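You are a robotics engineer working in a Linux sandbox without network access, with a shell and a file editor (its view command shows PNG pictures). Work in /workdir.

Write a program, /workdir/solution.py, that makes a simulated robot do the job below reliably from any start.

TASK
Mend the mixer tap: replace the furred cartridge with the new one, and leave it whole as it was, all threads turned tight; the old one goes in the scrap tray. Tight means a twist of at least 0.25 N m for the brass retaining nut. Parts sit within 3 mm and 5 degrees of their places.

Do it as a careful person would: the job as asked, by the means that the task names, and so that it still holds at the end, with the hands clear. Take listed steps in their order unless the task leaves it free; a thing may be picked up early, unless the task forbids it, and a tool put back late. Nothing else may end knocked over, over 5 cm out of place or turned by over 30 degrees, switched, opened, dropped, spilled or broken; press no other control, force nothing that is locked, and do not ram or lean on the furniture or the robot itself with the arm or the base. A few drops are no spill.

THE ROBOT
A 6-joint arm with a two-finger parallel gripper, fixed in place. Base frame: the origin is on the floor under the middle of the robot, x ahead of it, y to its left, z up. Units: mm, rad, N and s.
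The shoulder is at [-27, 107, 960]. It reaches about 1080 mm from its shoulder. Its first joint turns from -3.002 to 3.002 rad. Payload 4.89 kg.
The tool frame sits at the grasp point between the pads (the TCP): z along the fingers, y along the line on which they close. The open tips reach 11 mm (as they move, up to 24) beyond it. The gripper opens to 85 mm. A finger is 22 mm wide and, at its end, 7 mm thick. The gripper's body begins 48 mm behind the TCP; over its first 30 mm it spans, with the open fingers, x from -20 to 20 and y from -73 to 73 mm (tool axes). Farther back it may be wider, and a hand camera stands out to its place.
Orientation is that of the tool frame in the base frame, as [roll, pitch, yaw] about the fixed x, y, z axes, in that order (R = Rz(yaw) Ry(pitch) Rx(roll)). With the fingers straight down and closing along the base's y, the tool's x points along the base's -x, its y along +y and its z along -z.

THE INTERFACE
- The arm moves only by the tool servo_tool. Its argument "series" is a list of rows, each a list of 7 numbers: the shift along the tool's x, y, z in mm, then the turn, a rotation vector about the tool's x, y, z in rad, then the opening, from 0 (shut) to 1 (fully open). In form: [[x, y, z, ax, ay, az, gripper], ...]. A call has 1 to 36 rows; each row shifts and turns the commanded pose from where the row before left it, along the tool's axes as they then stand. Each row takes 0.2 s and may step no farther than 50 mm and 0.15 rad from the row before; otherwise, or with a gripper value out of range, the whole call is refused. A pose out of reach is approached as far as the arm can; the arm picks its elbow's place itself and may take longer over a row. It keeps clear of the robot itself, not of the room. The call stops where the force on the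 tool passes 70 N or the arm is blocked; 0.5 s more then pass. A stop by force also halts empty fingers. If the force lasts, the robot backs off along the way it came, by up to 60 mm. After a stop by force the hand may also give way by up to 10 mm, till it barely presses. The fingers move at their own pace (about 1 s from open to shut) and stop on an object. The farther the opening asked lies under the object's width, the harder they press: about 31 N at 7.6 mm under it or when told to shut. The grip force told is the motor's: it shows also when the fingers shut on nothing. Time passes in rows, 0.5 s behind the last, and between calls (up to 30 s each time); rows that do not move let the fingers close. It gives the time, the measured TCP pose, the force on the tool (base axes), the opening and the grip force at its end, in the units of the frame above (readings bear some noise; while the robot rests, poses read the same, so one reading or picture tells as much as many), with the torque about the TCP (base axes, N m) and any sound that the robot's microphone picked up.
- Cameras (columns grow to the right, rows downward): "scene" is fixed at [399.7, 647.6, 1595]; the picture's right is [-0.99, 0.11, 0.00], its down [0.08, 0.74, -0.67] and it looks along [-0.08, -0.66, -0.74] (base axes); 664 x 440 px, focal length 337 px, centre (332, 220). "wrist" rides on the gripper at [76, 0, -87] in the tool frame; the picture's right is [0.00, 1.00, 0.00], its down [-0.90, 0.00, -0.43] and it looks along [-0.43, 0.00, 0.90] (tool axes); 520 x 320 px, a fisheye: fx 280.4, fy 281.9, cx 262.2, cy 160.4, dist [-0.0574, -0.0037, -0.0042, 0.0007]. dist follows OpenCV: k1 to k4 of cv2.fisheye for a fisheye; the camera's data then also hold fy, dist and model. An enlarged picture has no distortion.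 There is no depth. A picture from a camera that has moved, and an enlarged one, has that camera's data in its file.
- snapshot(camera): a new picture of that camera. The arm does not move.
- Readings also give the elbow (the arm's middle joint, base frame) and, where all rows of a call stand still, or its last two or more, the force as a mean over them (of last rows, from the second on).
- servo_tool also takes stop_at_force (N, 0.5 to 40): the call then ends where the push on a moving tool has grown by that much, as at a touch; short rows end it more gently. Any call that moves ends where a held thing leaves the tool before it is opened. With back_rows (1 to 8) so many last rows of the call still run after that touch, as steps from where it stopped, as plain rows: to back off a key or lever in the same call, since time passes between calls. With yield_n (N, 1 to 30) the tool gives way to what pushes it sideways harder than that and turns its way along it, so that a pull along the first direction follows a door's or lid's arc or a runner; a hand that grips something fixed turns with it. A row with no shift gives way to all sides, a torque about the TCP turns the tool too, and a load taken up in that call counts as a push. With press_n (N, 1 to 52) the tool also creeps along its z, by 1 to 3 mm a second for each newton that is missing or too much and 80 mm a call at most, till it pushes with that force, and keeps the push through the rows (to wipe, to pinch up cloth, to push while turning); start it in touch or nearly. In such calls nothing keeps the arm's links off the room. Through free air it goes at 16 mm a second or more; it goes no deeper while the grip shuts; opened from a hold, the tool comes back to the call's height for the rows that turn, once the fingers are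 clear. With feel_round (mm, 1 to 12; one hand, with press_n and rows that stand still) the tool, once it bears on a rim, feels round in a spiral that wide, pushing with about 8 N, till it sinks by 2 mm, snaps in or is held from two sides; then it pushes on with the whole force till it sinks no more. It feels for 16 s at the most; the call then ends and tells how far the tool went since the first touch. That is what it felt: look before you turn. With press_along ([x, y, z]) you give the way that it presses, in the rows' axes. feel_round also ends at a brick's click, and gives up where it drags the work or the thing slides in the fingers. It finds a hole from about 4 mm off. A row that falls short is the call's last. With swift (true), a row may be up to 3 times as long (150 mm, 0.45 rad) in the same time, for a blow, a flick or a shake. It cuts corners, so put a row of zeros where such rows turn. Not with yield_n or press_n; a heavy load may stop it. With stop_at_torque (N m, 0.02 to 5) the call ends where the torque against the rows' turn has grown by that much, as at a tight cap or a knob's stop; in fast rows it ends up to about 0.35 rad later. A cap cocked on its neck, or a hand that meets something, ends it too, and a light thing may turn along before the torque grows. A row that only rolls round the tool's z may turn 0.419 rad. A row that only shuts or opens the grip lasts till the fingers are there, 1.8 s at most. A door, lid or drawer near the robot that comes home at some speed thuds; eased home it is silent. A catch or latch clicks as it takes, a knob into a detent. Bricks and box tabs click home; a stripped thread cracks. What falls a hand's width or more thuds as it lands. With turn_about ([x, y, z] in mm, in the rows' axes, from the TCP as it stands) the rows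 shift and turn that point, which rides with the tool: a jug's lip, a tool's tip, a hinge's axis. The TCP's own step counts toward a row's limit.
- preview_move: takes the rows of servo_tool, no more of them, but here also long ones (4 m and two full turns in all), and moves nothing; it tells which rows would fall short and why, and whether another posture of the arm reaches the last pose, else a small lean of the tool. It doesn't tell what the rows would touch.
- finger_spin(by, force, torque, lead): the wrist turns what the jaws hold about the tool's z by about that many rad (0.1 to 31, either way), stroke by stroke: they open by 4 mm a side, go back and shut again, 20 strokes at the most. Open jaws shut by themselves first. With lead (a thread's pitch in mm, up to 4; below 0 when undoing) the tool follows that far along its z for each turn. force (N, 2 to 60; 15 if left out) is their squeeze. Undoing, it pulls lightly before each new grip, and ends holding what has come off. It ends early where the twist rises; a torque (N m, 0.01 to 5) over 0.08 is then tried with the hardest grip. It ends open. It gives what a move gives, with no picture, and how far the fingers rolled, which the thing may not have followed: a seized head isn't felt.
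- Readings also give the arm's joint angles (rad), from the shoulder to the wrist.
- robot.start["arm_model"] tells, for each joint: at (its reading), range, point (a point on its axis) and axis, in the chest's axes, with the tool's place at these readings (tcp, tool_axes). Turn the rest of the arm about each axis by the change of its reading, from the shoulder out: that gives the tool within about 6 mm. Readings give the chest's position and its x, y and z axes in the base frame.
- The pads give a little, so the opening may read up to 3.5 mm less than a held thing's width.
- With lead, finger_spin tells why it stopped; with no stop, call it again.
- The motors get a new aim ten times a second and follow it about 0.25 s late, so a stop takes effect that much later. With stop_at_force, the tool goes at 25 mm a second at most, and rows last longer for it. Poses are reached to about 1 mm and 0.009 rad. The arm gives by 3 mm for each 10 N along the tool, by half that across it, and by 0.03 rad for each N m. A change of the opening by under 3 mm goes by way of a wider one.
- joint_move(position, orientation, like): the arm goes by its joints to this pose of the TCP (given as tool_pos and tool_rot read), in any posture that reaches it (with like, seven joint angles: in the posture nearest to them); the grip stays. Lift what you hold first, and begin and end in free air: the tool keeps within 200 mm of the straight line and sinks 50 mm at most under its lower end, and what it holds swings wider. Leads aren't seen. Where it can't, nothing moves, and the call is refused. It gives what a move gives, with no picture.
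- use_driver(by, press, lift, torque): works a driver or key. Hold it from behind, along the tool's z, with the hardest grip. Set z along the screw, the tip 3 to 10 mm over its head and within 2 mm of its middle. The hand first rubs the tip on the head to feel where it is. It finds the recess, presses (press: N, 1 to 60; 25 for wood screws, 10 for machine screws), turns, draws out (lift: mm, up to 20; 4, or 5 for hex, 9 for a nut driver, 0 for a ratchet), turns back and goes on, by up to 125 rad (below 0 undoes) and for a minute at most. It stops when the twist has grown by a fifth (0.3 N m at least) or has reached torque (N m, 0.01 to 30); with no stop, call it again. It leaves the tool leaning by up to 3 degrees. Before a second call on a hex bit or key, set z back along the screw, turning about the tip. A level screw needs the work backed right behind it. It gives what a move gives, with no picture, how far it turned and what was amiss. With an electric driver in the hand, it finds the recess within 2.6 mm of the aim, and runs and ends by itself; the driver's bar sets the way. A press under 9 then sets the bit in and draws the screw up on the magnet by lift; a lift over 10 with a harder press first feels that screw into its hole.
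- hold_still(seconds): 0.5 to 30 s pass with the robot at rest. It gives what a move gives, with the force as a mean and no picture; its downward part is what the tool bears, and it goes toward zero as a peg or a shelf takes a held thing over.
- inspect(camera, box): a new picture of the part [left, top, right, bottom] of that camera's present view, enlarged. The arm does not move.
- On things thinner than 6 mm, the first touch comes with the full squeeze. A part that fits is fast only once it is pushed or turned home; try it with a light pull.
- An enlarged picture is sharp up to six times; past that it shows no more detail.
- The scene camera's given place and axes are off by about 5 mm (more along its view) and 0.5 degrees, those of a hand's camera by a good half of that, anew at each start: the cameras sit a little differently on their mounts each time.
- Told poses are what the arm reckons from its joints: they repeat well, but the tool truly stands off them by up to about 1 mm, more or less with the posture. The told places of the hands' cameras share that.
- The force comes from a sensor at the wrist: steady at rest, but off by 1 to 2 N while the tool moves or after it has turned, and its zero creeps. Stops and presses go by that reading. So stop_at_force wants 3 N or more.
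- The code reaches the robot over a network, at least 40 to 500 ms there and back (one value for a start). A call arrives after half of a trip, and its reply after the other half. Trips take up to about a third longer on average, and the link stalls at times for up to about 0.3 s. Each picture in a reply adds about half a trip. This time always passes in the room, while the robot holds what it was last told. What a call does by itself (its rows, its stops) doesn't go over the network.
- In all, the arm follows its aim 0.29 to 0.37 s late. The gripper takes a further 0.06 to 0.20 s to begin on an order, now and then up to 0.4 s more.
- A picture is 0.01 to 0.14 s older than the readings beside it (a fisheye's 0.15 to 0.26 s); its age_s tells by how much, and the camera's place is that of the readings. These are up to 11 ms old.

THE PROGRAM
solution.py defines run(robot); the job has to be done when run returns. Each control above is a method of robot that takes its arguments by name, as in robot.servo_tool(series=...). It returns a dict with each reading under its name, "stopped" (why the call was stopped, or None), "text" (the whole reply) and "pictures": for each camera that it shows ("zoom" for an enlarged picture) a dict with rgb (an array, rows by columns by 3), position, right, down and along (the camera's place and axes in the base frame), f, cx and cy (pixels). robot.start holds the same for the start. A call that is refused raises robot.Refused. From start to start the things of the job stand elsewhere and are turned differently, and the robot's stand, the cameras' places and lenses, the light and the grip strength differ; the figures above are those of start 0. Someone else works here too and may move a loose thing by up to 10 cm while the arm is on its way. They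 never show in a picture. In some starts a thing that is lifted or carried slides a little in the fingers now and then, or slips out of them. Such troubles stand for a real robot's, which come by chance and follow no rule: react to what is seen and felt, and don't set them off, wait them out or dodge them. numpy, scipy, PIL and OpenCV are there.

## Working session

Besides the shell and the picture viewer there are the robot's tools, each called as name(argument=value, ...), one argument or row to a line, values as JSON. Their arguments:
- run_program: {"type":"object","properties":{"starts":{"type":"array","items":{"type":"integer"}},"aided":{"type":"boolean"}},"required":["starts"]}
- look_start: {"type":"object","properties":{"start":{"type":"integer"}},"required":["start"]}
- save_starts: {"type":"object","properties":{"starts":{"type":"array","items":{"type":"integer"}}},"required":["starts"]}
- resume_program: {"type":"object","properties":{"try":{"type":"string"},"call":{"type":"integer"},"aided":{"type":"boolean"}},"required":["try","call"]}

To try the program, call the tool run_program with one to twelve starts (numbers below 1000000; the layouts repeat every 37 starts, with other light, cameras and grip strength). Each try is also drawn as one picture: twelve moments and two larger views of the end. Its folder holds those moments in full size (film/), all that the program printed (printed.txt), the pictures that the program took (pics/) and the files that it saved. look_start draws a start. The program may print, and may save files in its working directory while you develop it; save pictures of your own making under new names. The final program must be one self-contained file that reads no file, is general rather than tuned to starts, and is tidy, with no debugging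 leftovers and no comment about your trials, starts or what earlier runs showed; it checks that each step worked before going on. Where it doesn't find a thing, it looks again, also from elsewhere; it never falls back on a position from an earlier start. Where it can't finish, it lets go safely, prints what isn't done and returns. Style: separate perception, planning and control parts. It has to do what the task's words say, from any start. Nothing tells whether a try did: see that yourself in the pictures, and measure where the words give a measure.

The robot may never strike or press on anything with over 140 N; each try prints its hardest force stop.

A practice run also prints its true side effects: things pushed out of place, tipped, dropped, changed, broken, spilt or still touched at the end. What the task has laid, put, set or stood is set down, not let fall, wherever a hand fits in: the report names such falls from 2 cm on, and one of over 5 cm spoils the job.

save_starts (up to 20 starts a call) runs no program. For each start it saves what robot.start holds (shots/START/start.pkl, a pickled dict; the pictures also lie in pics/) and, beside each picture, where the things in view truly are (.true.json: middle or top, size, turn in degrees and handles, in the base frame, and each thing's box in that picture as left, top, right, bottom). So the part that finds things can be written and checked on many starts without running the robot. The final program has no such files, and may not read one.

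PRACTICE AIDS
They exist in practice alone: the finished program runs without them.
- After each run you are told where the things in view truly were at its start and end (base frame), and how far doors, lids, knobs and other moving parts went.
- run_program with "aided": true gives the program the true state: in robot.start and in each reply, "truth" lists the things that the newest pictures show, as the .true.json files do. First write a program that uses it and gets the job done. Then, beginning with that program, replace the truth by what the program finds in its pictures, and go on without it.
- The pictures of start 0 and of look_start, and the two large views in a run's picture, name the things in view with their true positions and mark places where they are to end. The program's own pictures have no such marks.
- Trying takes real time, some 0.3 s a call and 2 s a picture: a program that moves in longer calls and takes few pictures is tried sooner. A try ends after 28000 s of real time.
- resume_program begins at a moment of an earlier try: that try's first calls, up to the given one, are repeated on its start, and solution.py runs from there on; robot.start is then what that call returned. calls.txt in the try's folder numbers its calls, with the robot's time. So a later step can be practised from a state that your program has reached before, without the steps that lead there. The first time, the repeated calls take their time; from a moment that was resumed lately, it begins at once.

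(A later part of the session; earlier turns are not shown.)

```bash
        first, last = self.posture(start), self.posture(goal)
        by_joints = (last.swing - last.roll) - (first.swing - first.roll)
        a, b = split(start), split(goal)
        b[6] = a[6] + by_joints + wrap(b[6] - a[6] - by_joints)
        count = int(max(length((b - a)[:3]) / step, (length((b - a)[3:6]) + abs(b[6] - a[6])) / 0.14)) + 1
        return [shift(*c[:3]) @ turn(*c[3:6]) @ turn(z=c[6]) @ FINGERS_DOWN for c in np.linspace(a, b, count + 1)]

    def route(self, start, goal, opening, step):
        """The lowest clear way from above the start to above the goal."""
        world = self.world
        things, ground = world.things(), world.ground()
        load = apply(world.in_hand, world.held.mesh.ends.mean(1)[::3]) if world.held else np.zeros((0, 3))

        def clear(tool, margin, cruise):
            posture = self.posture(tool)
            balls = np.r_[posture.balls(opening), as_balls(apply(tool, load))]
            return (posture.possible and balls[balls[:, 3] == 0, 2].min() > world.level + cruise
                    and min(things.gap(balls), ground.gap(balls)) > margin)

        for margin, cruise in ((14, CRUISE), (8, 45), (4, 15)):
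            for z in np.arange(min(start[2, 3], goal[2, 3]), max(start[2, 3], goal[2, 3], world.level + 350) + 1, 10):
                poses = self.between(*(at_height(end, max(z, end[2, 3])) for end in (start, goal)), step)
                poses = [shift(z=min(0, self.posture(pose).headroom)) @ pose for pose in poses]
                if all(clear(pose, margin, cruise) for pose in poses[-1:] + poses[:-1]):
                    return poses
        raise Setback('there is no clear way for the arm')

    def viewpoint(self, point, azimuth, apart_from=None):
        """A pose from which the hand camera sees the point well, as near to the given side as can be."""
        things, ground, screens = self.world.things(), self.world.ground(), self.world.meshes()
        probes = point + loop(22, 5)[::6]
        options = []
        for distance, tilt, aside in itertools.product((240, 300, 380), (0, 15, 30, 45), range(-180, 180, 20)):
            tool = turn(z=azimuth + aside * DEG) @ turn(y=tilt * DEG) @ FINGERS_DOWN
            tool = moved_to(tool, point - apply(tool, CAMERA + distance * SIGHT))
            options.append((distance / 2 + 1.5 * tilt + abs(aside) / 2, tool))
        options.sort(key=lambda option: option[0])
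        for may_hide in (0, 0.5, 1):
            for _, tool in options:
                posture, eye = self.posture(tool), apply(tool, CAMERA)
                if not posture.possible or apart_from is not None and unit(eye - point) @ unit(apart_from - point) > 0.9:
                    continue
                balls = posture.balls(FULL_OPENING)
                if things.gap(balls) > 16 and ground.gap(balls) > 40 and np.any(
                        [mesh.hides(pose, eye, probes) for mesh, pose in screens], 0).mean() <= may_hide:
                    return tool
        return None

    def room(self, tool, grasp, things):
        """The gap to other things while the hand comes to this pose and closes; below 0 if it cannot."""
        ground = self.world.ground()
        gaps = []
        for back, opening in ((0, grasp.opening), (0, grasp.width), (25, grasp.opening), (55, grasp.opening)):
            posture = self.posture(drawn_back(tool, back))
            if not posture.possible:
                return -1
            balls = posture.balls(opening)
            gaps.append(things.gap(balls) - 1)
            if gaps[-1] < 0 or ground.gap(balls) < 1:
                return -1
        return min(gaps)

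    def fitting_pose(self, part, in_hand, seat):
        """The tool's pose with the held part on its seat, the camera as near to the spout's side as can be."""
        tools = [pose @ inverse(in_hand) for pose in spun(seat, 2 * np.pi, part.period)]
        return min(tools, key=lambda tool: abs(wrap(heading(tool) - heading(seat))))

    def fitting_grasp(self, part):
        """The best usual grasp of a loose part, or None if it lies so that there is none."""
        pose = self.world.loose[part]
        if lean(pose) > 30 * DEG:
            return None
        things = self.world.things(without=part)
        options = []
        for around, spare in itertools.product(np.arange(-180, 180, 60 if part is NUT else 15) * DEG, (16, 7)):
            grasp = usual_grasp(part, around, spare)
            tool = pose @ grasp.in_part
            fitting = self.fitting_pose(part, inverse(grasp.in_part), self.world.seat(part))
            if part is LEVER and abs(np.sin(around)) > 0.3 or not self.posture(fitting).possible:
                continue
            room = self.room(tool, grasp, things)
            if room >= 0:
                turned = abs(self.posture(tool).roll) + abs(wrap(heading(fitting) - heading(self.world.tap)))
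                askew = abs(np.sin(around)) if part is LEVER else 0
                options.append((turned + 4 * askew - 0.3 * min(room, 15) - 0.3 * spare, grasp))
        return min(options, key=lambda option: option[0])[1] if options else None

    def other_grasps(self, part):
        """Grasps across the part's axis, from any side that the hand can lean to, with what each costs."""
        pose = self.world.loose[part]
        level_way = 0 if part is NUT else np.arctan2(pose[2, 1], pose[2, 0])
        low, high = part.band
        heights = (high - 12, high - 18) if part in (OLD, NEW) else ((low + high) / 2, low + 2, high - 2)
        for around, swing in itertools.product(range(0, 360, 30 if part is NUT else 15), range(-180, 180, 15)):
            attitude = pose @ grasp_pose(0, level_way + around * DEG, swing * DEG, 0, 0)
            tilt, slope = lean(attitude @ FINGERS_DOWN), abs(attitude[2, 1])
            if tilt > MOST_LEAN or slope > 0.55:
                continue
            width = part.width / np.cos(30 * DEG) if part is NUT and around % 60 else part.width
            for (rank, height), depth, spare in itertools.product(enumerate(heights), (8, 3, 0), (16, 7)):
                grasp = Grasp(grasp_pose(width, level_way + around * DEG, swing * DEG, height, depth),
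                              width, width + spare)
                yield tilt ** 2 + 2 * slope + 0.15 * rank - 0.04 * depth - 0.04 * spare, grasp

    @staticmethod
    def ways_to_put(part, pose, grasp):
        """Leans of the hand that bring the grasped part nearer to standing, with what each costs."""
        for tilt in np.arange(-60, 46, 15) * DEG:
            attitude = turn(y=tilt) @ FINGERS_DOWN @ inverse(grasp.in_part)
            if lean(attitude) < part.rights + DEG:
                yield tilt ** 2 + 2 * lean(attitude), attitude
            elif lean(pose) > 125 * DEG and abs(lean(attitude) - np.pi / 2) < DEG:
                top = part.mesh.lowest(FINGERS_DOWN @ moved_to(attitude, (0, 0, 0)))
                if part is not LEVER or attitude[2, 0] > -0.2:
                    yield tilt ** 2 + 4 - 0.03 * top, attitude

    def regrasp(self, part):
        """A grasp of a part that lies badly, and the pose in which to put it down again."""
        pose = self.world.loose[part]
        things, itself = self.world.things(without=part), Obstacles([(part.solids, pose)])
        options = [(cost + more, grasp, attitude) for cost, grasp in self.other_grasps(part)
                   for more, attitude in self.ways_to_put(part, pose, grasp)]
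        options.sort(key=lambda option: option[0])
        tries = 0
        for _, grasp, attitude in options:
            tool = pose @ grasp.in_part
            put = resting(part.mesh, attitude, np.zeros(3)) @ grasp.in_part
            if (apply(put, hand_points(round(grasp.width)))[:, 2].min() < 1
                    or itself.gap(as_balls(apply(tool, hand_points(round(grasp.width + 5))))) < 0.5
                    or self.room(tool, grasp, things) < 0):
                continue
            goal = self.parking(part, attitude, grasp)
            if goal is not None:
                return grasp, goal
            tries += 1
            if tries == 12:
                break
        raise Setback(f'the {part.name} lies where the hand cannot get at it')

    def free_spots(self, part, radius, near):
        """Places on the board with room for something of this radius, the best first."""
        world = self.world
        things = world.things(without=part)
        options = []
        for x, y in itertools.product(*(np.arange(low + 30, high - 29, 10) for low, high in BOARD[:2])):
            point = apply(world.board, (x, y, 0))
            room = things.gap(np.array([[*point + 8 * UP, radius]]))
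            rim = min(x - BOARD[0][0], BOARD[0][1] - x, BOARD[1][1] - abs(y)) - radius
            span = self.posture(shift(*point + 130 * UP) @ FINGERS_DOWN).span
            if room > 10:
                options.append((0.12 * length((point - near)[:2]) - min(room, 38) - 0.4 * min(rim, 35)
                                + 0.4 * max(0, span - 760), point))
        spots = []
        for _, point in sorted(options, key=lambda option: option[0]):
            if all(length(point - other) > 18 for other in spots):
                spots.append(point)
        return spots

    def parking(self, part, attitude, grasp):
        """A pose on the board, with this lean, in which the grasped part can be put down; None if there is none."""
        world = self.world
        things = world.things(without=part)
        rolls = lean(attitude) > 60 * DEG
        radius = part.mesh.radius + 15 if rolls else part.width / 2
        near = place(world.loose.get(part, world.tap))
        facing = heading(world.tap) - heading(attitude @ grasp.in_part)
        spots = self.free_spots(part, radius, near)[:30] or self.free_spots(part, part.width / 2, near)[:30]
        for margin, asides in ((12, (0,)), (12, range(-180, 180, 20)), (3, range(-180, 180, 20))):
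            for point, aside in itertools.product(spots, sorted(asides, key=abs)):
                pose = turn(z=facing + aside * DEG) @ moved_to(attitude, (0, 0, 0))
                pose = moved_to(pose, point - UP * part.mesh.lowest(pose))
                tool = pose @ grasp.in_part
                if (self.posture(tool).headroom > 60 and self.room(tool, grasp, things) > margin
                        and things.gap(as_balls(apply(pose, part.mesh.ends.mean(1)))) > margin + 5):
                    return pose
        return None

    def tray_pose(self, part, grasp):
        """The pose in which the grasped part is stood in the tray."""
        things = self.world.things(without=part)
        facing = heading(self.world.tap) - heading(grasp.in_part)
        offsets = sorted(itertools.product((0, 12, -12, 22, -22), (0, 12, -12)), key=length)
        for margin, offset, aside in itertools.product((8, 2), offsets, sorted(range(-180, 180, 20), key=abs)):
            pose = shift(*apply(self.world.tray, (*offset, TRAY_FLOOR))) @ turn(z=facing + aside * DEG)
            if self.room(pose @ grasp.in_part, grasp, things) > margin:
                return pose
        return None


EOF
cat > src/50_control.py <<'EOF'
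# ======================================================================================================
# Control
# ======================================================================================================

class Arm:
    """Moves, grips and pictures. Every move is reckoned from the pose last measured."""

    def __init__(self, robot):
        self.robot = robot
        self.mount = np.eye(4)
        self.opening = FULL_OPENING
        self.holding = None   # the width of what the fingers should be holding
        self.sounds = ''
        self._read(robot.start)

    def _read(self, reply):
        self.pose = shift(*reply['tool_pos'])
        self.pose[:3, :3] = Rotation.from_euler('xyz', reply['tool_rot']).as_matrix()
        self.width = reply['width']
        self.force = np.array(reply['ft_force'])
        self.twist = reply['torque'][2]
        self.sounds += str(reply.get('heard') or '')

    def send(self, steps, still=0, **options):
        """Run these steps; tells whether one of the asked-for stops ended them."""
        rows = [[*map(float, step), self.opening / FULL_OPENING] for step in [*steps, *np.zeros((still, 6))]]
        for first in range(0, len(rows), 36):
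            reply = self.robot.servo_tool(series=rows[first:first + 36], **options)
            self._read(reply)
            stopped = reply['stopped'] or ''
            if self.holding and self.width < self.holding - 8:
                raise Setback('the part has slipped from the fingers')
            if 'left the tool' in stopped:
                if self.holding:
                    raise Setback('the part has slipped from the fingers')
            elif stopped and options:
                return True
            elif stopped or 'out of reach' in reply['text']:
                raise Setback(f'the arm was held up ({stopped or "out of reach"})')
        return False

    def follow(self, poses, step=40, **options):
        steps = []
        for start, end in zip([self.pose, *poses], poses):
            change = inverse(start) @ end
            spin = rotation_vector(change)
            count = int(max(length(place(change)) / step, length(spin) / 0.149)) + 1
            steps += [np.r_[apply(turn(*-spin * n / count), place(change)), spin] / count for n in range(count)]
        return self.send(steps, **options)

    def move(self, goal, step=40, **options):
        return self.follow([goal], step, **options)

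    def near(self, goal, distance, angle):
        error = inverse(self.pose) @ goal
        return length(place(error)) < distance and length(rotation_vector(error)) < angle

    def settle(self, goal):
        """Take out what is left of the arm's error."""
        for _ in range(2):
            if not self.near(goal, 0.4, 0.005):
                self.move(goal, 5, still=1)

    def feel(self, goal, force=5, step=4):
        """Move gently toward the goal; tells whether something was touched on the way."""
        return self.move(goal, step, stop_at_force=force)

    def advance(self, distance):
        self.send([(0, 0, distance, 0, 0, 0)], still=2)

    def roll(self, angle, advance=0.0, step=0.35, **options):
        """Turn about the tool's axis, clockwise as seen from the wrist."""
        count = int(abs(angle) / step) + 1
        return self.send([(0, 0, advance / count, 0, 0, angle / count)] * count, still=1, **options)

    def press(self, force, wiggle=0.0, **options):
        rolls = np.diff(wiggle * np.sin(np.linspace(0, 2 * np.pi, 25))) if wiggle else ()
        self.send([(0, 0, 0, 0, 0, roll) for roll in rolls], still=4 if wiggle else 16, press_n=force, **options)

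    def open(self, opening=FULL_OPENING):
        self.holding = None
        self.opening = min(opening, FULL_OPENING)
        self.send([], still=1)

    def grip(self, width):
        self.opening = width - 15
        self.send([], still=1)
        if not -4 < self.width - width < 3:
            raise Setback(f'the fingers closed to {self.width:.0f} mm on a part of {width:.0f} mm')
        self.holding = width

    def view(self, picture):
        hand = Mesh(*[block(*spans) for spans in hand_boxes(self.width + 1)])
        return View(picture, self.mount, [(hand, self.pose)])

    def snapshot(self):
        return self.view(self.robot.snapshot(camera='wrist')['pictures']['wrist'])

    def close_up(self, point, radius):
        """An enlarged picture of what lies within a radius of the point."""
        lens = View(self.robot.start['pictures']['wrist'], self.mount)
        lens.told = self.pose @ inverse(self.first_pose) @ lens.told
        half = int(np.clip(radius * lens.pixels_per_mm(point), 44, lens.size.min() / 2))
        corner = np.clip(np.round(lens.project(point)) - half, 0, lens.size - 2 * half)
        reply = self.robot.inspect(camera='wrist', box=[int(edge) for edge in (*corner, *corner + 2 * half)])
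        return self.view(reply['pictures']['zoom'])


class Handler:
    """Carries parts about, and keeps the world up to date as it does."""

    def __init__(self, arm, world, planner):
        self.arm, self.world, self.planner = arm, world, planner

    def travel(self, goal):
        arm = self.arm
        step = 20 if self.world.held else 35
        route = self.planner.route(arm.pose, goal, max(arm.width, arm.opening), step)
        if not arm.near(route[0], 3, 0.03):
            arm.move(route[0], step)
        arm.follow(route[1:], step + 10, still=1)
        if not arm.near(goal, 2, 0.02):
            arm.move(goal, step, still=1)

    def rise(self, height):
        """Go straight up to this height over the board, or as far toward it as the arm reaches."""
        climb = min(self.world.level + height - self.arm.pose[2, 3], self.planner.posture(self.arm.pose).headroom)
        if climb > 2:
            self.arm.move(shift(z=climb) @ self.arm.pose, 20)

    def close_on(self, pose, grasp):
        """Bring the fingers round a part in this pose and shut them."""
        tool = pose @ grasp.in_part
        self.arm.opening = grasp.opening
        self.travel(drawn_back(tool))
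        if self.arm.feel(drawn_back(tool, 1), step=5):
            raise Setback('the fingers met something on their way to a part')
        self.arm.settle(tool)
        self.arm.grip(grasp.width)

    def take_over(self, part, in_hand):
        self.world.fitted.pop(part, None)
        self.world.loose.pop(part, None)
        self.world.held, self.world.in_hand = part, in_hand

    def pick(self, part, grasp):
        pose = self.world.loose[part]
        self.close_on(pose, grasp)
        self.take_over(part, inverse(self.arm.pose) @ pose)
        lift = min(part.entry + 10, self.planner.posture(self.arm.pose).headroom)
        self.arm.move(shift(z=lift) @ self.arm.pose, 5)

    def let_go(self, opening):
        """Open the fingers and draw them back; a part that was held is taken to be where it was let go."""
        arm, world = self.arm, self.world
        if world.held:
            world.loose[world.held] = arm.pose @ world.in_hand
            world.held = world.in_hand = None
        arm.open(opening)
        for distance in (55, 35, 15):
            if self.planner.posture(drawn_back(arm.pose, distance)).possible:
                arm.move(drawn_back(arm.pose, distance), 15)
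                break

    def set_down(self, pose, opening):
        """Lower the held part into this pose until the surface bears it."""
        arm, world = self.arm, self.world
        part, tool = world.held, pose @ inverse(world.in_hand)
        self.travel(shift(z=50) @ tool)
        touched = arm.feel(shift(z=5) @ tool, step=5) or arm.feel(shift(z=-12) @ tool, force=4, step=1.5)
        if not touched or arm.pose[2, 3] > tool[2, 3] + 9:
            world.bumps.append(at_height(levelled(pose), world.level))
            arm.move(shift(z=50) @ tool, 15)
            return False
        self.let_go(opening)
        world.loose[part] = pose
        return True

    def touch_board(self, point):
        """The height of the board's face, felt with the shut fingertips."""
        tool = moved_to(self.world.tap @ FINGERS_DOWN, point + fingertips(0) * UP)
        self.arm.opening = 0.0
        self.travel(shift(z=40) @ tool)
        if self.arm.feel(shift(z=14) @ tool, step=5) or not self.arm.feel(shift(z=-14) @ tool, force=4, step=1):
            raise Setback('the board was not felt where it was seen')
        level = self.arm.pose[2, 3] - fingertips(0)
        self.arm.move(shift(z=CRUISE + 15) @ tool)
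        self.arm.opening = FULL_OPENING
        return level


class Fitter:
    """The work at the tap: pulling off, pushing on, unscrewing and tightening."""

    STROKE = 240 * DEG
    TIGHT = 0.42          # N m: well over the 0.25 asked for, well under what turns the tap on the board
    WIND_UP = 14 * DEG    # the nut turns this much between bearing on its seat and being tight

    def __init__(self, arm, world, planner, handler):
        self.arm, self.world, self.planner, self.handler = arm, world, planner, handler

    def clear_height(self, part):
        """How far over its seat a part is clear of the tap."""
        top = DOME.seat if part in (OLD, NEW) else OLD.seat + OLD.mesh.corners[:, 2].max()
        return top + 17 - part.seat

    def take_off(self, part):
        arm = self.arm
        pose = self.world.tap @ self.world.fitted[part]
        grasp = usual_grasp(part)
        if part is NUT:
            self.unscrew(pose, grasp)
        else:
            self.handler.close_on(pose, grasp)
        self.handler.take_over(part, inverse(grasp.in_part))
        arm.move(drawn_back(arm.pose, 8), 2)
        arm.move(at_height(arm.pose, (pose @ grasp.in_part)[2, 3] + self.clear_height(part)), 6)

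    def stroke_start(self, pose, grasp, way):
        """The nut's pose, by whichever of its flats leaves the wrist a whole stroke to turn (1 is clockwise)."""
        def off_centre(option):
            return abs(self.planner.posture(option @ grasp.in_part).roll + way * self.STROKE / 2)

        return min(spun(pose, 2 * np.pi, NUT.period), key=off_centre)

    def turn_nut(self, angle, step, limit):
        """Turn the gripped nut along its thread; tells whether the twist rose to the limit."""
        return self.arm.roll(angle, THREAD_PITCH * angle / (2 * np.pi), step, stop_at_torque=limit)

    def wind_back(self, first, opening, rise=0.0):
        """Open the fingers and roll back to where the stroke began, at the height that the nut has reached."""
        arm = self.arm
        arm.open(opening)
        goal = at_height(first, first[2, 3] + rise)
        arm.roll(self.planner.posture(goal).roll - self.planner.posture(arm.pose).roll, arm.pose[2, 3] - goal[2, 3])
        arm.settle(goal)
        arm.grip(NUT.width)

    def unscrew(self, pose, grasp):
        arm = self.arm
        pose = self.stroke_start(pose, grasp, -1)
        self.handler.close_on(pose, grasp)
        lead = THREAD_PITCH * self.STROKE / (2 * np.pi)
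        left = THREAD_PITCH * THREAD_TURNS - (pose[2, 3] - self.world.seat(NUT)[2, 3])
        for stroke in range(1, 10):
            arm.advance(-1)
            if self.turn_nut(-self.STROKE / 2, 0.2, 0.7) or self.turn_nut(-self.STROKE / 2, 0.25, 0.7):
                raise Setback('the nut does not turn')
            if stroke * lead > left - 1:
                height = arm.pose[2, 3]
                arm.advance(-2.5)
                if arm.pose[2, 3] > height + 1.5:
                    return
                arm.advance(2.5)
            self.wind_back(pose @ grasp.in_part, grasp.opening, min(stroke * lead, left))
        raise Setback('the nut does not come off')

    def push_on(self, part, seat):
        """Lower the held part onto its seat and press it home."""
        arm = self.arm
        home = self.planner.fitting_pose(part, self.world.in_hand, seat)
        mouth = shift(z=part.entry + 3) @ home
        if arm.feel(mouth):
            raise Setback(f'the {part.name} met something over the tap')
        arm.settle(mouth)
        arm.sounds = ''
        arm.feel(shift(z=-3) @ home, step=2)
        allowed = 1.2 + (THREAD_PITCH * THREAD_TURNS if part is NUT else 0)
        for options in ({}, {'wiggle': 4 * DEG}, {'feel_round': 2}):
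            arm.press(part.press, **options)
            if arm.pose[2, 3] < home[2, 3] + allowed:
                return
        raise Setback(f'the {part.name} does not go home')

    def screw_on(self, pose):
        """Run the nut, which lies on the start of its thread in this pose, down to its seat, and tighten it."""
        arm, grasp = self.arm, usual_grasp(NUT)
        pose = self.stroke_start(pose, grasp, 1)
        first = pose @ grasp.in_part
        self.handler.close_on(pose, grasp)
        free_run, turned = THREAD_TURNS * 2 * np.pi - 25 * DEG, 0.0
        for _ in range(9):
            arm.advance(1.2)
            end = turned + self.STROKE
            while turned < end - 0.01:
                brisk = turned < free_run - 0.01
                angle = min(end - turned, min(free_run - turned, self.STROKE / 2) if brisk else 1.0)
                if self.turn_nut(angle, *((0.15, 0.3) if brisk else (0.03, 0.18))):
                    return self.tighten(grasp)
                turned += angle
            self.wind_back(first, grasp.opening, -THREAD_PITCH * min(turned / (2 * np.pi), THREAD_TURNS))
        raise Setback('the nut does not catch its thread')

    def tighten(self, grasp):
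        """Twist on in small steps, measuring against what the wrist reads with the fingers open."""
        arm = self.arm
        arm.open(grasp.opening)
        flats = np.round(self.planner.posture(arm.pose).roll / NUT.period)
        arm.roll(-flats * NUT.period - 2 * DEG)
        arm.settle(self.world.seat(NUT) @ turn(z=heading(arm.pose) - heading(self.world.tap)) @ grasp.in_part)
        slack = arm.twist
        arm.grip(NUT.width)
        for _ in range(25):
            arm.roll(0.025)
            if arm.twist - slack > self.TIGHT:
                return arm.twist - slack
        raise Setback('the nut does not get tight')


class Lookout:
    """Takes the camera to where things can be seen, and enters what it finds in the world."""

    def __init__(self, arm, world, planner, handler):
        self.arm, self.world, self.planner, self.handler = arm, world, planner, handler
        self.first_overview = []

    def look_from(self, tool):
        self.arm.opening = FULL_OPENING
        self.handler.travel(tool)

    def overview_poses(self, frame):
        poses = []
        for aside in (0, 170, -170):
            options = (frame @ shift(ahead, aside, 380) @ FINGERS_DOWN for ahead in (210, 250, 170, 300, 120, 360))
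            poses += itertools.islice((pose for pose in options if self.planner.posture(pose).possible), 1)
        return poses

    def glide(self, goal):
        """Move high over the table, before anything is known about what stands on it."""
        self.arm.follow(self.planner.between(self.arm.pose, goal, 35)[1:], 45, still=1)
        return self.arm.snapshot()

    def find_tap(self):
        """Find the board and the tap on it, looking round from the height at which the arm starts."""
        arm, world = self.arm, self.world
        pictures = arm.robot.start['pictures']
        views = [View(pictures['scene']), arm.view(pictures['wrist'])]
        height = arm.pose[2, 3]
        for bearing in (None, 0.0, -0.7, 0.7):
            if bearing is not None:
                views.append(self.glide(turn(z=bearing) @ shift(520, 0, height) @ turn(z=np.pi) @ FINGERS_DOWN))
            board = find_board(views, np.arange(600, 901, 20))
            for pose in self.overview_poses(at_height(board, height - 380))[:1]:
                views.append(self.glide(pose))
            board = find_board(views[-1:] * 2 + views, board[2, 3] + np.arange(-60, 61, 10))
            view = arm.close_up(apply(board, (20, 0, 100)), 150)
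            fit = fit_tap([view], world.tap_mesh(), board, 50, (0, 4, -4), range(-24, 25, 8), UPRIGHT)
            if fit.quality > 0.45:
                world.board = world.tap = levelled(fit.pose)
                return
        raise Trouble('the tap is nowhere to be seen')

    def calibrate(self):
        """Learn how the hand camera sits from the lever's dots, and its height by touching the board."""
        arm, world = self.arm, self.world
        lever, sightings = world.seat(LEVER), []
        for ahead, aside, height, roll in ((130, 50, 320, 0), (130, -50, 320, 0), (40, 0, 275, 0),
                                           (0, 0, 240, -1.9), (0, 0, 240, 0), (0, 0, 240, 1.9)):
            tool = lever @ shift(ahead, aside, height - LEVER.seat) @ turn(z=roll) @ FINGERS_DOWN
            self.look_from(shift(z=min(0, self.planner.posture(tool).headroom)) @ tool)
            view = arm.close_up(apply(lever, (6, 0, 33)), 45)
            dots = find_dots(view, lever, 15)
            if dots is not None:
                sightings.append((view, dots))
                arm.mount, lever, misfits = solve_mount(sightings, world.seat(LEVER))
        if len(sightings) < 5 or np.sort(misfits)[4] > 0.7:
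            raise Setback('the dots on the lever were not seen well')
        world.board = world.tap = lever @ shift(z=-LEVER.seat)
        spot = self.planner.parking(DOME, np.eye(4), usual_grasp(DOME))
        if spot is None:
            raise Setback('the board has no free place within reach')
        error = self.handler.touch_board(place(spot)) - world.level
        arm.mount = shift(*error * sightings[-1][0].told[2, :3]) @ arm.mount
        for view in self.first_overview + [view for view, _ in sightings]:
            view.mount = arm.mount
        world.board = world.tap = shift(z=error) @ world.tap

    def overview(self):
        views = []
        for pose in self.overview_poses(self.world.board):
            self.look_from(pose)
            views.append(self.arm.snapshot())
        return views

    def survey(self, views):
        """Enter the leaflet and the tray as these views show them."""
        world = self.world
        tap = [(world.tap_mesh(), world.tap)]
        world.leaflet = find_leaflet(views, world.board, tap)
        world.tray = find_tray(views, world.level, tap)

    def check_tray(self):
        """Look at the tray from where the hand is, and from farther off if it is not seen."""
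        world = self.world
        for pose in [None, *self.overview_poses(world.board)]:
            if pose is not None:
                self.handler.travel(pose)
            load = [(world.held.mesh, self.arm.pose @ world.in_hand)] if world.held else []
            tray = find_tray([self.arm.snapshot()], world.level, [(world.tap_mesh(), world.tap)] + load)
            if tray is not None:
                world.tray = tray
                return
        raise Setback('the scrap tray is not to be seen')

    def check_tap(self, part=None):
        """Measure where the tap stands, and how the given part sits on it (None if it is not there)."""
        world = self.world
        screens = [(part.mesh, world.seat(part))] if part else []
        mesh = world.tap_mesh(without=part)
        for _ in range(2):
            self.look_from(world.tap @ shift(z=235) @ FINGERS_DOWN)
            view = self.arm.close_up(apply(world.tap, (8, 0, 140)), 62)
            fit = fit_tap([view], mesh, world.tap, 8, screens=screens)
            if fit.quality < GOOD_FIT:
                fit = fit_tap([view], mesh, world.tap, 25, range(-24, 25, 3), screens=screens)
            if fit.quality > 0.45:
                world.tap = levelled(at_height(fit.pose, world.level))
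                break
            fit = fit_tap(self.overview(), mesh, world.tap, 120, range(-40, 41, 4), screens=screens)
            if fit.quality > 0.35:
                world.tap = levelled(at_height(fit.pose, world.level))
        else:
            raise Setback('the tap is not seen clearly')
        if part is None:
            return None
        fit = fit_on_tap(view, part, world.seat(part), [(mesh, world.tap)])
        return inverse(world.tap) @ fit.pose if convincing(part, fit) else None

    def look_at(self, point, radius, apart_from=None):
        tool = self.planner.viewpoint(point, heading(self.world.tap), apart_from)
        if tool is None:
            return None
        self.look_from(tool)
        return self.arm.close_up(point, radius)

    def examine(self, part, point, guesses, reach, believed=None):
        """Look for a part round a point; gives its pose, or None."""
        screens = self.world.meshes()
        view = self.look_at(point, part.mesh.radius + 40)
        if view is None:
            return None
        if believed is not None and lean(believed) < 3 * DEG:
            fit = fit_standing(view, part, believed, screens)
            if convincing(part, fit):
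                return fit.pose
        fits = search([view], part.mesh, guesses, reach, screens=screens, keep=8)
        rough = best_of(view, part, fits, screens)
        if rough.quality < 0.25:
            return None
        middle = apply(rough.pose, part.mesh.middle)
        second = self.look_at(middle, part.mesh.radius + 25, apart_from=view.eye)
        fit = fit_anyhow([view, second] if second else [view], part, fits[:5], screens)
        apart = self.world.things().gap(as_balls(apply(fit.pose, part.mesh.middle)[None])) > 0
        return fit.pose if convincing(part, fit) and (apart or reach < 20) else None

    def leads(self, part, last):
        """Points at which a part may lie: where it last was, what stands out in an overview, then all round."""
        world = self.world
        if last is not None:
            yield last
        for fresh in (False, True) if last is None else (True,):
            views = self.overview() if fresh else self.first_overview
            masks = [tinted(view.log, part.tint) for view in views] if part is NEW else [
                changed(view, earlier, world.level) for view, earlier in zip(views, self.first_overview)]
            known = [(mesh, pose) for mesh, pose in world.meshes() if mesh not in (BODY_MESH, TRAY_MESH)]
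            masks = [mask & ~silhouettes(view, [*view.screens, *known, (TAP_TOP, world.tap)])
                     for view, mask in zip(views, masks)]
            points = patches(views, masks, world.level + 12)
            yield from itertools.islice((p for p in points if length(p - place(world.tap)) < 600), 5)
        for x, y in itertools.product((160, 40, -110), (-240, -120, 0, 120, 240)):
            yield apply(world.board, (x, y, 0))

    def locate(self, part):
        """Find a part that is loose, wherever it has got to."""
        world = self.world
        believed = world.loose.pop(part, None)
        last = None if believed is None else apply(believed, part.mesh.middle)
        pose = None
        if last is not None and length((last - place(world.tap))[:2]) < 50 and last[2] > world.level + part.seat:
            perched = [guess @ shift(z=above) for guess in spun(world.seat(part), part.period)
                       for above in range(0, 41, 5)]
            pose = self.examine(part, apply(world.seat(part), (0, 0, 25)), perched, 10)
        leads = self.leads(part, last)
        while pose is None:
            point = next(leads, None)
            if point is None:
                raise Trouble(f'the {part.name} is nowhere to be seen')
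            point = world.surface_under(point)
            pose = self.examine(part, point + UP * part.mesh.middle[2], ways_to_lie(part, point), 50, believed)
            believed = None
        world.loose[part] = pose


EOF
cat > src/60_job.py <<'EOF'
# ======================================================================================================
# The job
# ======================================================================================================

class Job:
    ATTEMPTS = 6

    def __init__(self, robot):
        shoulder = np.add(robot.start['chest position'], robot.start['arm_model']['point'][0])
        self.arm = Arm(robot)
        self.world = World()
        self.planner = Planner(self.world, shoulder)
        self.handler = Handler(self.arm, self.world, self.planner)
        self.fitter = Fitter(self.arm, self.world, self.planner, self.handler)
        self.lookout = Lookout(self.arm, self.world, self.planner, self.handler)

    def steps(self):
        return ([('find the tap', self.lookout.find_tap), ('measure the workplace', self.measure),
                 ('stand the new cartridge ready', functools.partial(self.make_ready, NEW))]
                + [(f'take off the {part.name}', functools.partial(self.remove, part))
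                   for part in (LEVER, RING, DOME, NUT)]
                + [('put the furred cartridge in the scrap tray', self.scrap)]
                + [(f'fit the {part.name}', functools.partial(self.install, part))
                   for part in (NEW, NUT, DOME, RING, LEVER)]
                + [('see that the furred cartridge is still in the tray', self.scrap)])

    def measure(self):
        lookout = self.lookout
        lookout.first_overview = lookout.overview()
        lookout.survey(lookout.first_overview)
        self.world.bumps = [shift(*next(lookout.leads(NEW, None))[:2], self.world.level)]
        lookout.calibrate()
        self.world.bumps = []
        lookout.survey(lookout.first_overview)

    def put_down(self, choose_pose, opening):
        """Set the held part down in the pose that is chosen, choosing anew if something is in the way."""
        part = self.world.held
        for _ in range(3):
            pose = choose_pose()
            if pose is not None and self.handler.set_down(pose, opening):
                return
        raise Setback(f'there is no free place for the {part.name}')

    def grasp_in_use(self):
        return Grasp(inverse(self.world.in_hand), self.world.held.width, self.world.held.width + 16)

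    def park(self, attitude=np.eye(4)):
        part, grasp = self.world.held, self.grasp_in_use()
        self.put_down(lambda: self.planner.parking(part, attitude, grasp), grasp.opening)

    def make_ready(self, part):
        """See to it that a loose part stands where it can be gripped from above; gives that grasp."""
        for _ in range(6):
            self.lookout.locate(part)
            grasp = self.planner.fitting_grasp(part)
            if grasp:
                return grasp
            grasp, pose = self.planner.regrasp(part)
            self.handler.pick(part, grasp)
            if not self.handler.set_down(pose, grasp.opening):
                self.park(pose)
        raise Setback(f'the {part.name} does not stay on its foot')

    def lift_off(self, part):
        sits = self.lookout.check_tap(part)
        if sits is None:
            raise Setback(f'the {part.name} is not seen on the tap')
        raised = sits[2, 3] if sits[2, 3] > part.seat + 1.5 else part.seat
        self.world.fitted[part] = shift(z=raised) @ turn(z=wrap(heading(sits), part.period))
        self.fitter.take_off(part)

    def remove(self, part):
        if part in self.world.fitted:
            self.lift_off(part)
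            self.park()
        grasp = self.make_ready(part)
        if self.world.loose[part][2, 3] > self.world.level + 2:
            self.handler.pick(part, grasp)
            self.park()
            self.make_ready(part)

    def scrap(self):
        world = self.world
        if OLD in world.fitted:
            self.lift_off(OLD)
        else:
            self.lookout.locate(OLD)
            if world.in_tray(OLD):
                return
            self.handler.pick(OLD, self.make_ready(OLD))
        grasp = self.grasp_in_use()
        if world.tray is not None:
            pose = self.planner.tray_pose(OLD, grasp)
            if pose is not None:
                tool = pose @ grasp.in_part
                self.handler.travel(shift(z=min(CRUISE, self.planner.posture(tool).headroom)) @ tool)
        self.lookout.check_tray()
        self.put_down(lambda: self.planner.tray_pose(OLD, grasp), grasp.opening)
        self.lookout.locate(OLD)
        if not world.in_tray(OLD):
            raise Setback('the furred cartridge is not in the tray')

    def install(self, part):
        arm, world = self.arm, self.world
        if part in world.fitted:
            self.remove(part)
        self.handler.pick(part, self.make_ready(part))
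        seat = world.seat(part)
        if part is NUT:
            seat = seat @ turn(z=Fitter.WIND_UP)
        if part is LEVER:
            seat = seat @ turn(z=wrap(heading(world.fitted[NEW]), NEW.period))
        self.handler.travel(shift(z=self.fitter.clear_height(part))
                            @ self.planner.fitting_pose(part, world.in_hand, seat))
        view = arm.close_up(apply(arm.pose @ world.in_hand, (0, 0, part.mesh.middle[2])), 50)
        fit = fit_held(view, part, arm.pose, world.in_hand)
        if not convincing(part, fit):
            raise Setback(f'the {part.name} is not seen clearly in the fingers')
        world.in_hand = inverse(arm.pose) @ fit.pose
        if lean(FINGERS_DOWN @ world.in_hand) > 8 * DEG:
            raise Setback(f'the {part.name} has swung in the fingers')
        self.fitter.push_on(part, seat)
        self.handler.let_go(part.width + 16)
        world.fitted[part] = inverse(world.tap) @ at_height(seat, world.loose.pop(part)[2, 3])
        if part is NUT:
            sits = self.lookout.check_tap(part)
            if sits is None:
                raise Setback('the nut is not seen on its thread')
            twist = self.fitter.screw_on(world.tap @ shift(z=sits[2, 3]) @ turn(z=heading(sits)))
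            print(f'The nut was tightened to {twist:.2f} N m.')
        sits = self.lookout.check_tap(part)
        if sits is None or not well_seated(part, sits):
            raise Setback(f'the {part.name} does not sit right')
        world.fitted[part] = shift(z=part.seat) @ turn(z=heading(sits))

    def recover(self):
        """Get the hand empty and clear after a setback."""
        arm, world = self.arm, self.world
        if world.board is None:
            return
        try:
            arm.send([], still=6)
            if world.held:
                self.handler.rise(arm.pose[2, 3] - world.level + 45)
                self.park()
        except Setback as setback:
            print(f'While clearing the hand: {setback}.')
        self.handler.let_go(max(arm.opening, arm.width + 16))

    def attempt(self, name, action):
        for _ in range(self.ATTEMPTS):
            try:
                return action()
            except Setback as setback:
                print(f'Setback ({name}): {setback}.')
                self.recover()
        raise Trouble('it went wrong too often')

    def run(self):
        steps = self.steps()
        try:
            while steps:
                self.attempt(*steps[0])
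                print(f'Done: {steps.pop(0)[0]}.')
            self.handler.rise(260)
        except (Trouble, Setback, self.arm.robot.Refused) as trouble:
            print(f'Stopped: {trouble}. Not done: ' + '; '.join(name for name, _ in steps) + '.')


def run(robot):
    Job(robot).run()
EOF
python - <<'EOF'
def sub(f,a,b):
    s=open(f).read(); assert a in s,(f,a); open(f,'w').write(s.replace(a,b))
sub('src/00_head.py','import itertools','import functools\nimport itertools')
sub('src/00_head.py','''class Trouble(Exception):
    """A step could not be finished."""


class Slipped(Exception):
    """The held part has left the fingers."""''','''class Setback(Exception):
    """Something went wrong, and the step can be tried again."""


class Trouble(Exception):
    """The job cannot be finished."""''')
sub('src/25_parts.py',"TRAY_FLOOR = 4\n","TRAY_FLOOR = 4\nTRAY_BOTTOM = (-55, 55), (-45, 45), (0, TRAY_FLOOR)\n")
sub('src/25_parts.py',"box((-55, 55), (-45, 45), (0, TRAY_FLOOR))","box(*TRAY_BOTTOM)")
sub('src/25_parts.py',"\nBOARD = ","TAP_TOP = Mesh(lathe((27, 30), (27, 126), (27, 188)), block((22, 78), (-11, 11), (178, 196)))\n\nBOARD = ")
sub('src/30_view.py',"SLIDING = ","UPRIGHT = (15, 15, 15, 0.002, 0.002, 0.3)\nSLIDING = ")
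sub('src/50_control.py',"        self._read(robot.start)\n","        self._read(robot.start)\n        self.first_pose = self.pose\n")
sub('src/38_parts_seen.py','def spun(','''def well_seated(part, pose):
    """Whether a part with this pose in the tap's frame is in its place."""
    twist = 0 if part in (DOME, NUT) else abs(wrap(heading(pose), part.period))
    return length(place(pose) - part.seat * UP) < 1.8 and lean(pose) < 3.5 * DEG and twist < 3.5 * DEG


def spun(''')
EOF
cat > wrap.py <<'EOF'


# ---------------- development tracing (not part of the final program)
import pickle as _pk, time as _tm, traceback as _tb
np.set_printoptions(precision=1, suppress=True, linewidth=200)
_LOG = []; _OUT = []; _J = [None]; _LASTT = {}
def _p(*a): _OUT.append(' '.join(str(x) for x in a))
_print = print
def print(*a): _p('>>>', *a)
def _ps(T):
    if T is None: return 'None'
    w = _J[0].world
    L = inverse(w.board) @ T if w.board is not None else T
    return f'{place(T)} b{place(L)} h{heading(L)/DEG:.1f} l{lean(T)/DEG:.1f}'
def _fmt(v):
    if isinstance(v, Part): return v.name
    if isinstance(v, Fit): return f'Fit({_ps(v.pose)} q={v.quality:.2f} seen={v.seen:.0f})'
    if isinstance(v, Grasp): return f'Grasp({place(v.in_part)} z{v.in_part[:3,2].round(2).tolist()} y{v.in_part[:3,1].round(2).tolist()} {v.opening:.0f})'
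    if isinstance(v, np.ndarray): return _ps(v) if v.shape == (4, 4) and length(place(v)) > 400 else (f'{place(v)} r{rotation_vector(v)/DEG}' if v.shape == (4, 4) else str(v.ravel()[:8]))
    if isinstance(v, tuple): return '(' + ', '.join(map(_fmt, v)) + ')'
    if isinstance(v, float): return f'{v:.2f}'
    if v is None or isinstance(v, (bool, int, str, np.bool_)): return str(v)
    return '.'
def _trace(owner, name):
    f = owner[name] if isinstance(owner, dict) else getattr(owner, name)
    def g(*a, **k):
        t = _tm.process_time(); r = f(*a, **k)
        _p(f'  * {name}', *[x.name for x in a if isinstance(x, Part)], '->', _fmt(r), f'{_tm.process_time()-t:.1f}s')
        if isinstance(r, Fit) and _LOG: _LOG[-1].setdefault('fits', []).append((name, ([x.name for x in a if isinstance(x, Part)] + ['tap'])[0], r.pose, r.quality))
        return r
    owner.__setitem__(name, g) if isinstance(owner, dict) else setattr(owner, name, g)
for _n in 'find_board find_leaflet find_tray solve_mount fit_standing fit_anyhow fit_held fit_on_tap fit_tap fit_roughly'.split():
    if _n in globals(): _trace(globals(), _n)
for _c, _ns in ((Planner, 'fitting_grasp regrasp parking tray_pose'), (Lookout, 'check_tap examine'), (Handler, 'touch_board')):
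    for _n in _ns.split(): _trace(_c, _n)
class _Proxy:
    def __init__(s, robot): s._r = robot; s.start = robot.start; s.Refused = robot.Refused; s._log('start', {}, robot.start)
    def _log(s, name, kw, d):
        e = dict(d); e['pictures'] = {c: dict(p, rgb=cv2.imencode('.png', p['rgb'])[1]) for c, p in (d.get('pictures') or {}).items()}
        w = _J[0].world if _J[0] else None
        st = None if w is None else dict(board=w.board, tap=w.tap, tray=w.tray, leaflet=w.leaflet, fitted={p.name: v for p, v in w.fitted.items()}, loose={p.name: v for p, v in w.loose.items()}, held=w.held and w.held.name, in_hand=w.in_hand, mount=_J[0].arm.mount, pose=_J[0].arm.pose, width=_J[0].arm.width, opening=_J[0].arm.opening)
        _LOG.append(dict(name=name, kw=kw, reply=e, state=st))
        who = '/'.join([f.name for f in _tb.extract_stack()[:-2] if f.name not in ('g', 'send', 'follow', 'move', '<lambda>')][-2:])
        if name == 'servo_tool':
            S = np.array(kw['series']); o = {k: v for k, v in kw.items() if k != 'series'}
            _p(f"[{len(_LOG)-1}] {who} n{len(S)} {o or ''} t={d['clock']} p={d['tool_pos']} F={d['ft_force']} Tz={d['torque'][2]} w={d['width']} j6={d['joint angles'][-1]}", d.get('heard') or '', (d['stopped'] or '')[:110], 'OUT OF REACH' if 'out of reach' in d['text'] else '')
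        else: _p(f'[{len(_LOG)-1}] {who} {name}')
        for t in d.get('truth') or []:
            if 'centre' in t and name != 'servo_tool':
                k = (t['centre'], t['yaw'], t['tilt'])
                if _LASTT.get(t['name']) != k: _LASTT[t['name']] = k; _p('     TRUE', t['name'], *k, t['foot_top_z'])
    def __getattr__(s, name):
        def call(**kw):
            d = getattr(s._r, name)(**kw); s._log(name, kw, d); return d
        return call
def _main(job): job.run()
def run(robot):
    try:
        _J[0] = Job(_Proxy(robot)); _main(_J[0])
    except BaseException: _p('>>> CRASH', _tb.format_exc())
    finally:
        _pk.dump(_LOG, open('log.pkl', 'wb')); open('trace.txt', 'w').write('\n'.join(_OUT) + '\n')
        for l in _OUT:
            if l.startswith('>>>') and not l.startswith('>>> Done'): _print(l[-900:])
        _print('calls', len(_LOG), 'cpu', round(_tm.process_time()))
EOF
cat > mk.sh <<'EOF'
#!/bin/bash
# mk.sh clean | mk.sh [extra files]
cd /workdir/dev
if [ "$1" = clean ]; then cat src/*.py > ../solution.py; else cat src/*.py wrap.py "$@" > ../solution.py; fi
python -c "import sys; sys.path.insert(0,'/workdir'); sys.dont_write_bytecode=True; import solution" && wc -l ../solution.py
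EOF
chmod +x mk.sh; ./mk.sh
cat > t3.py <<'EOF'
from dims import *
import time
out=[]
for s in CAL:
    L,T=data(s); w=World(); w.tap=w.board=T
    V=[e['view'] for e in L[:3]]
    for v,e in zip(V,L): v.screens=[(Mesh(*[block(*b) for b in hand_boxes(86)]),toolpose(e))]
    tap=[(w.tap_mesh(),T)]; t0=time.time()
    lf=find_leaflet(V,T,tap); t1=time.time(); ty=find_tray(V,749,tap); t=tr(L[1],'scrap tray')
    print(s,None if lf is None else (place(inverse(T)@lf),round(heading(inverse(T)@lf)/DEG)),round(t1-t0,1),'tray',None if ty is None else (place(ty)-t['centre'],wrap(heading(ty)/DEG-t['yaw'],180)),round(time.time()-t1,1))
    out.append((str(s),draw(V[1],[(m,p,tap) for m,p in ((LEAFLET_MESH,lf),(TRAY_MESH,ty)) if p is not None])))
mont(out,3,'/workdir/pics/a.png')
EOF
OMP_NUM_THREADS=1 python t3.py
```

```text
1892 ../solution.pyTraceback (most recent call last):
  File "/workdir/dev/t3.py", line 10, in <module>
    print(s,None if lf is None else (place(inverse(T)@lf),round(heading(inverse(T)@lf)/DEG)),round(t1-t0,1),'tray',None if ty is None else (place(ty)-t['centre'],wrap(heading(ty)/DEG-t['yaw'],180)),round(time.time()-t1,1))
                                                                                                                                                      ~^^^^^^^^^^
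TypeError: 'NoneType' object is not subscriptable
```

```bash
cd /workdir/dev && wc -l src/*.py && sed -i "s/t=tr(L\[1\],'scrap tray')/t=[t for e in L[:3] for t in e['truth'] if 'top' in t and t['name']=='scrap tray'][0]/; s/t\['centre'\]/t['top']/" t3.py && OMP_NUM_THREADS=1 python t3.py
```

```text
   27 src/00_head.py
   85 src/10_geometry.py
   96 src/20_shapes.py
  116 src/25_parts.py
  207 src/30_view.py
  183 src/35_scene.py
   93 src/38_parts_seen.py
  354 src/40_planning.py
  494 src/50_control.py
  172 src/60_job.py
 1827 total
3 (array([-104., -108.,   -9.]), -2) 5.6 tray (array([-1.81,  1.01, -4.82]), np.float64(-0.06969820267761406)) 2.3
6 (array([-164.,  -36.,   -9.]), 17) 4.2 tray (array([ 0.12,  0.39, -6.99]), np.float64(0.421782861834501)) 1.9
8 (array([-120.,  -72.,   -9.]), -4) 4.7 tray (array([ 0.6,  0. , -6.6]), np.float64(-0.12655438102501648)) 2.0
11 (array([-176.,  -16.,   -9.]), -19) 4.6 tray (array([ 1.14, -0.45, -6.96]), np.float64(0.3092238513341954)) 1.9
19 (array([-168.,  164.,   -9.]), 11) 4.3 tray (array([ 0.19,  0.13, -5.95]), np.float64(0.6387249745921508)) 1.9
21 (array([-140.,   88.,   -9.]), -5) 4.4 tray (array([-0.22,  1.66, -6.74]), np.float64(0.6744238520362842)) 1.8
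24 (array([-160.,   56.,   -9.]), 11) 4.8 tray (array([ 0.04, -4.23, -9.1 ]), np.float64(-0.6418245122093822)) 1.9
28 (array([-180.,   96.,   -9.]), -13) 4.7 tray (array([-1.67, -0.23, -5.89]), np.float64(-0.6130790904163348)) 2.0
```

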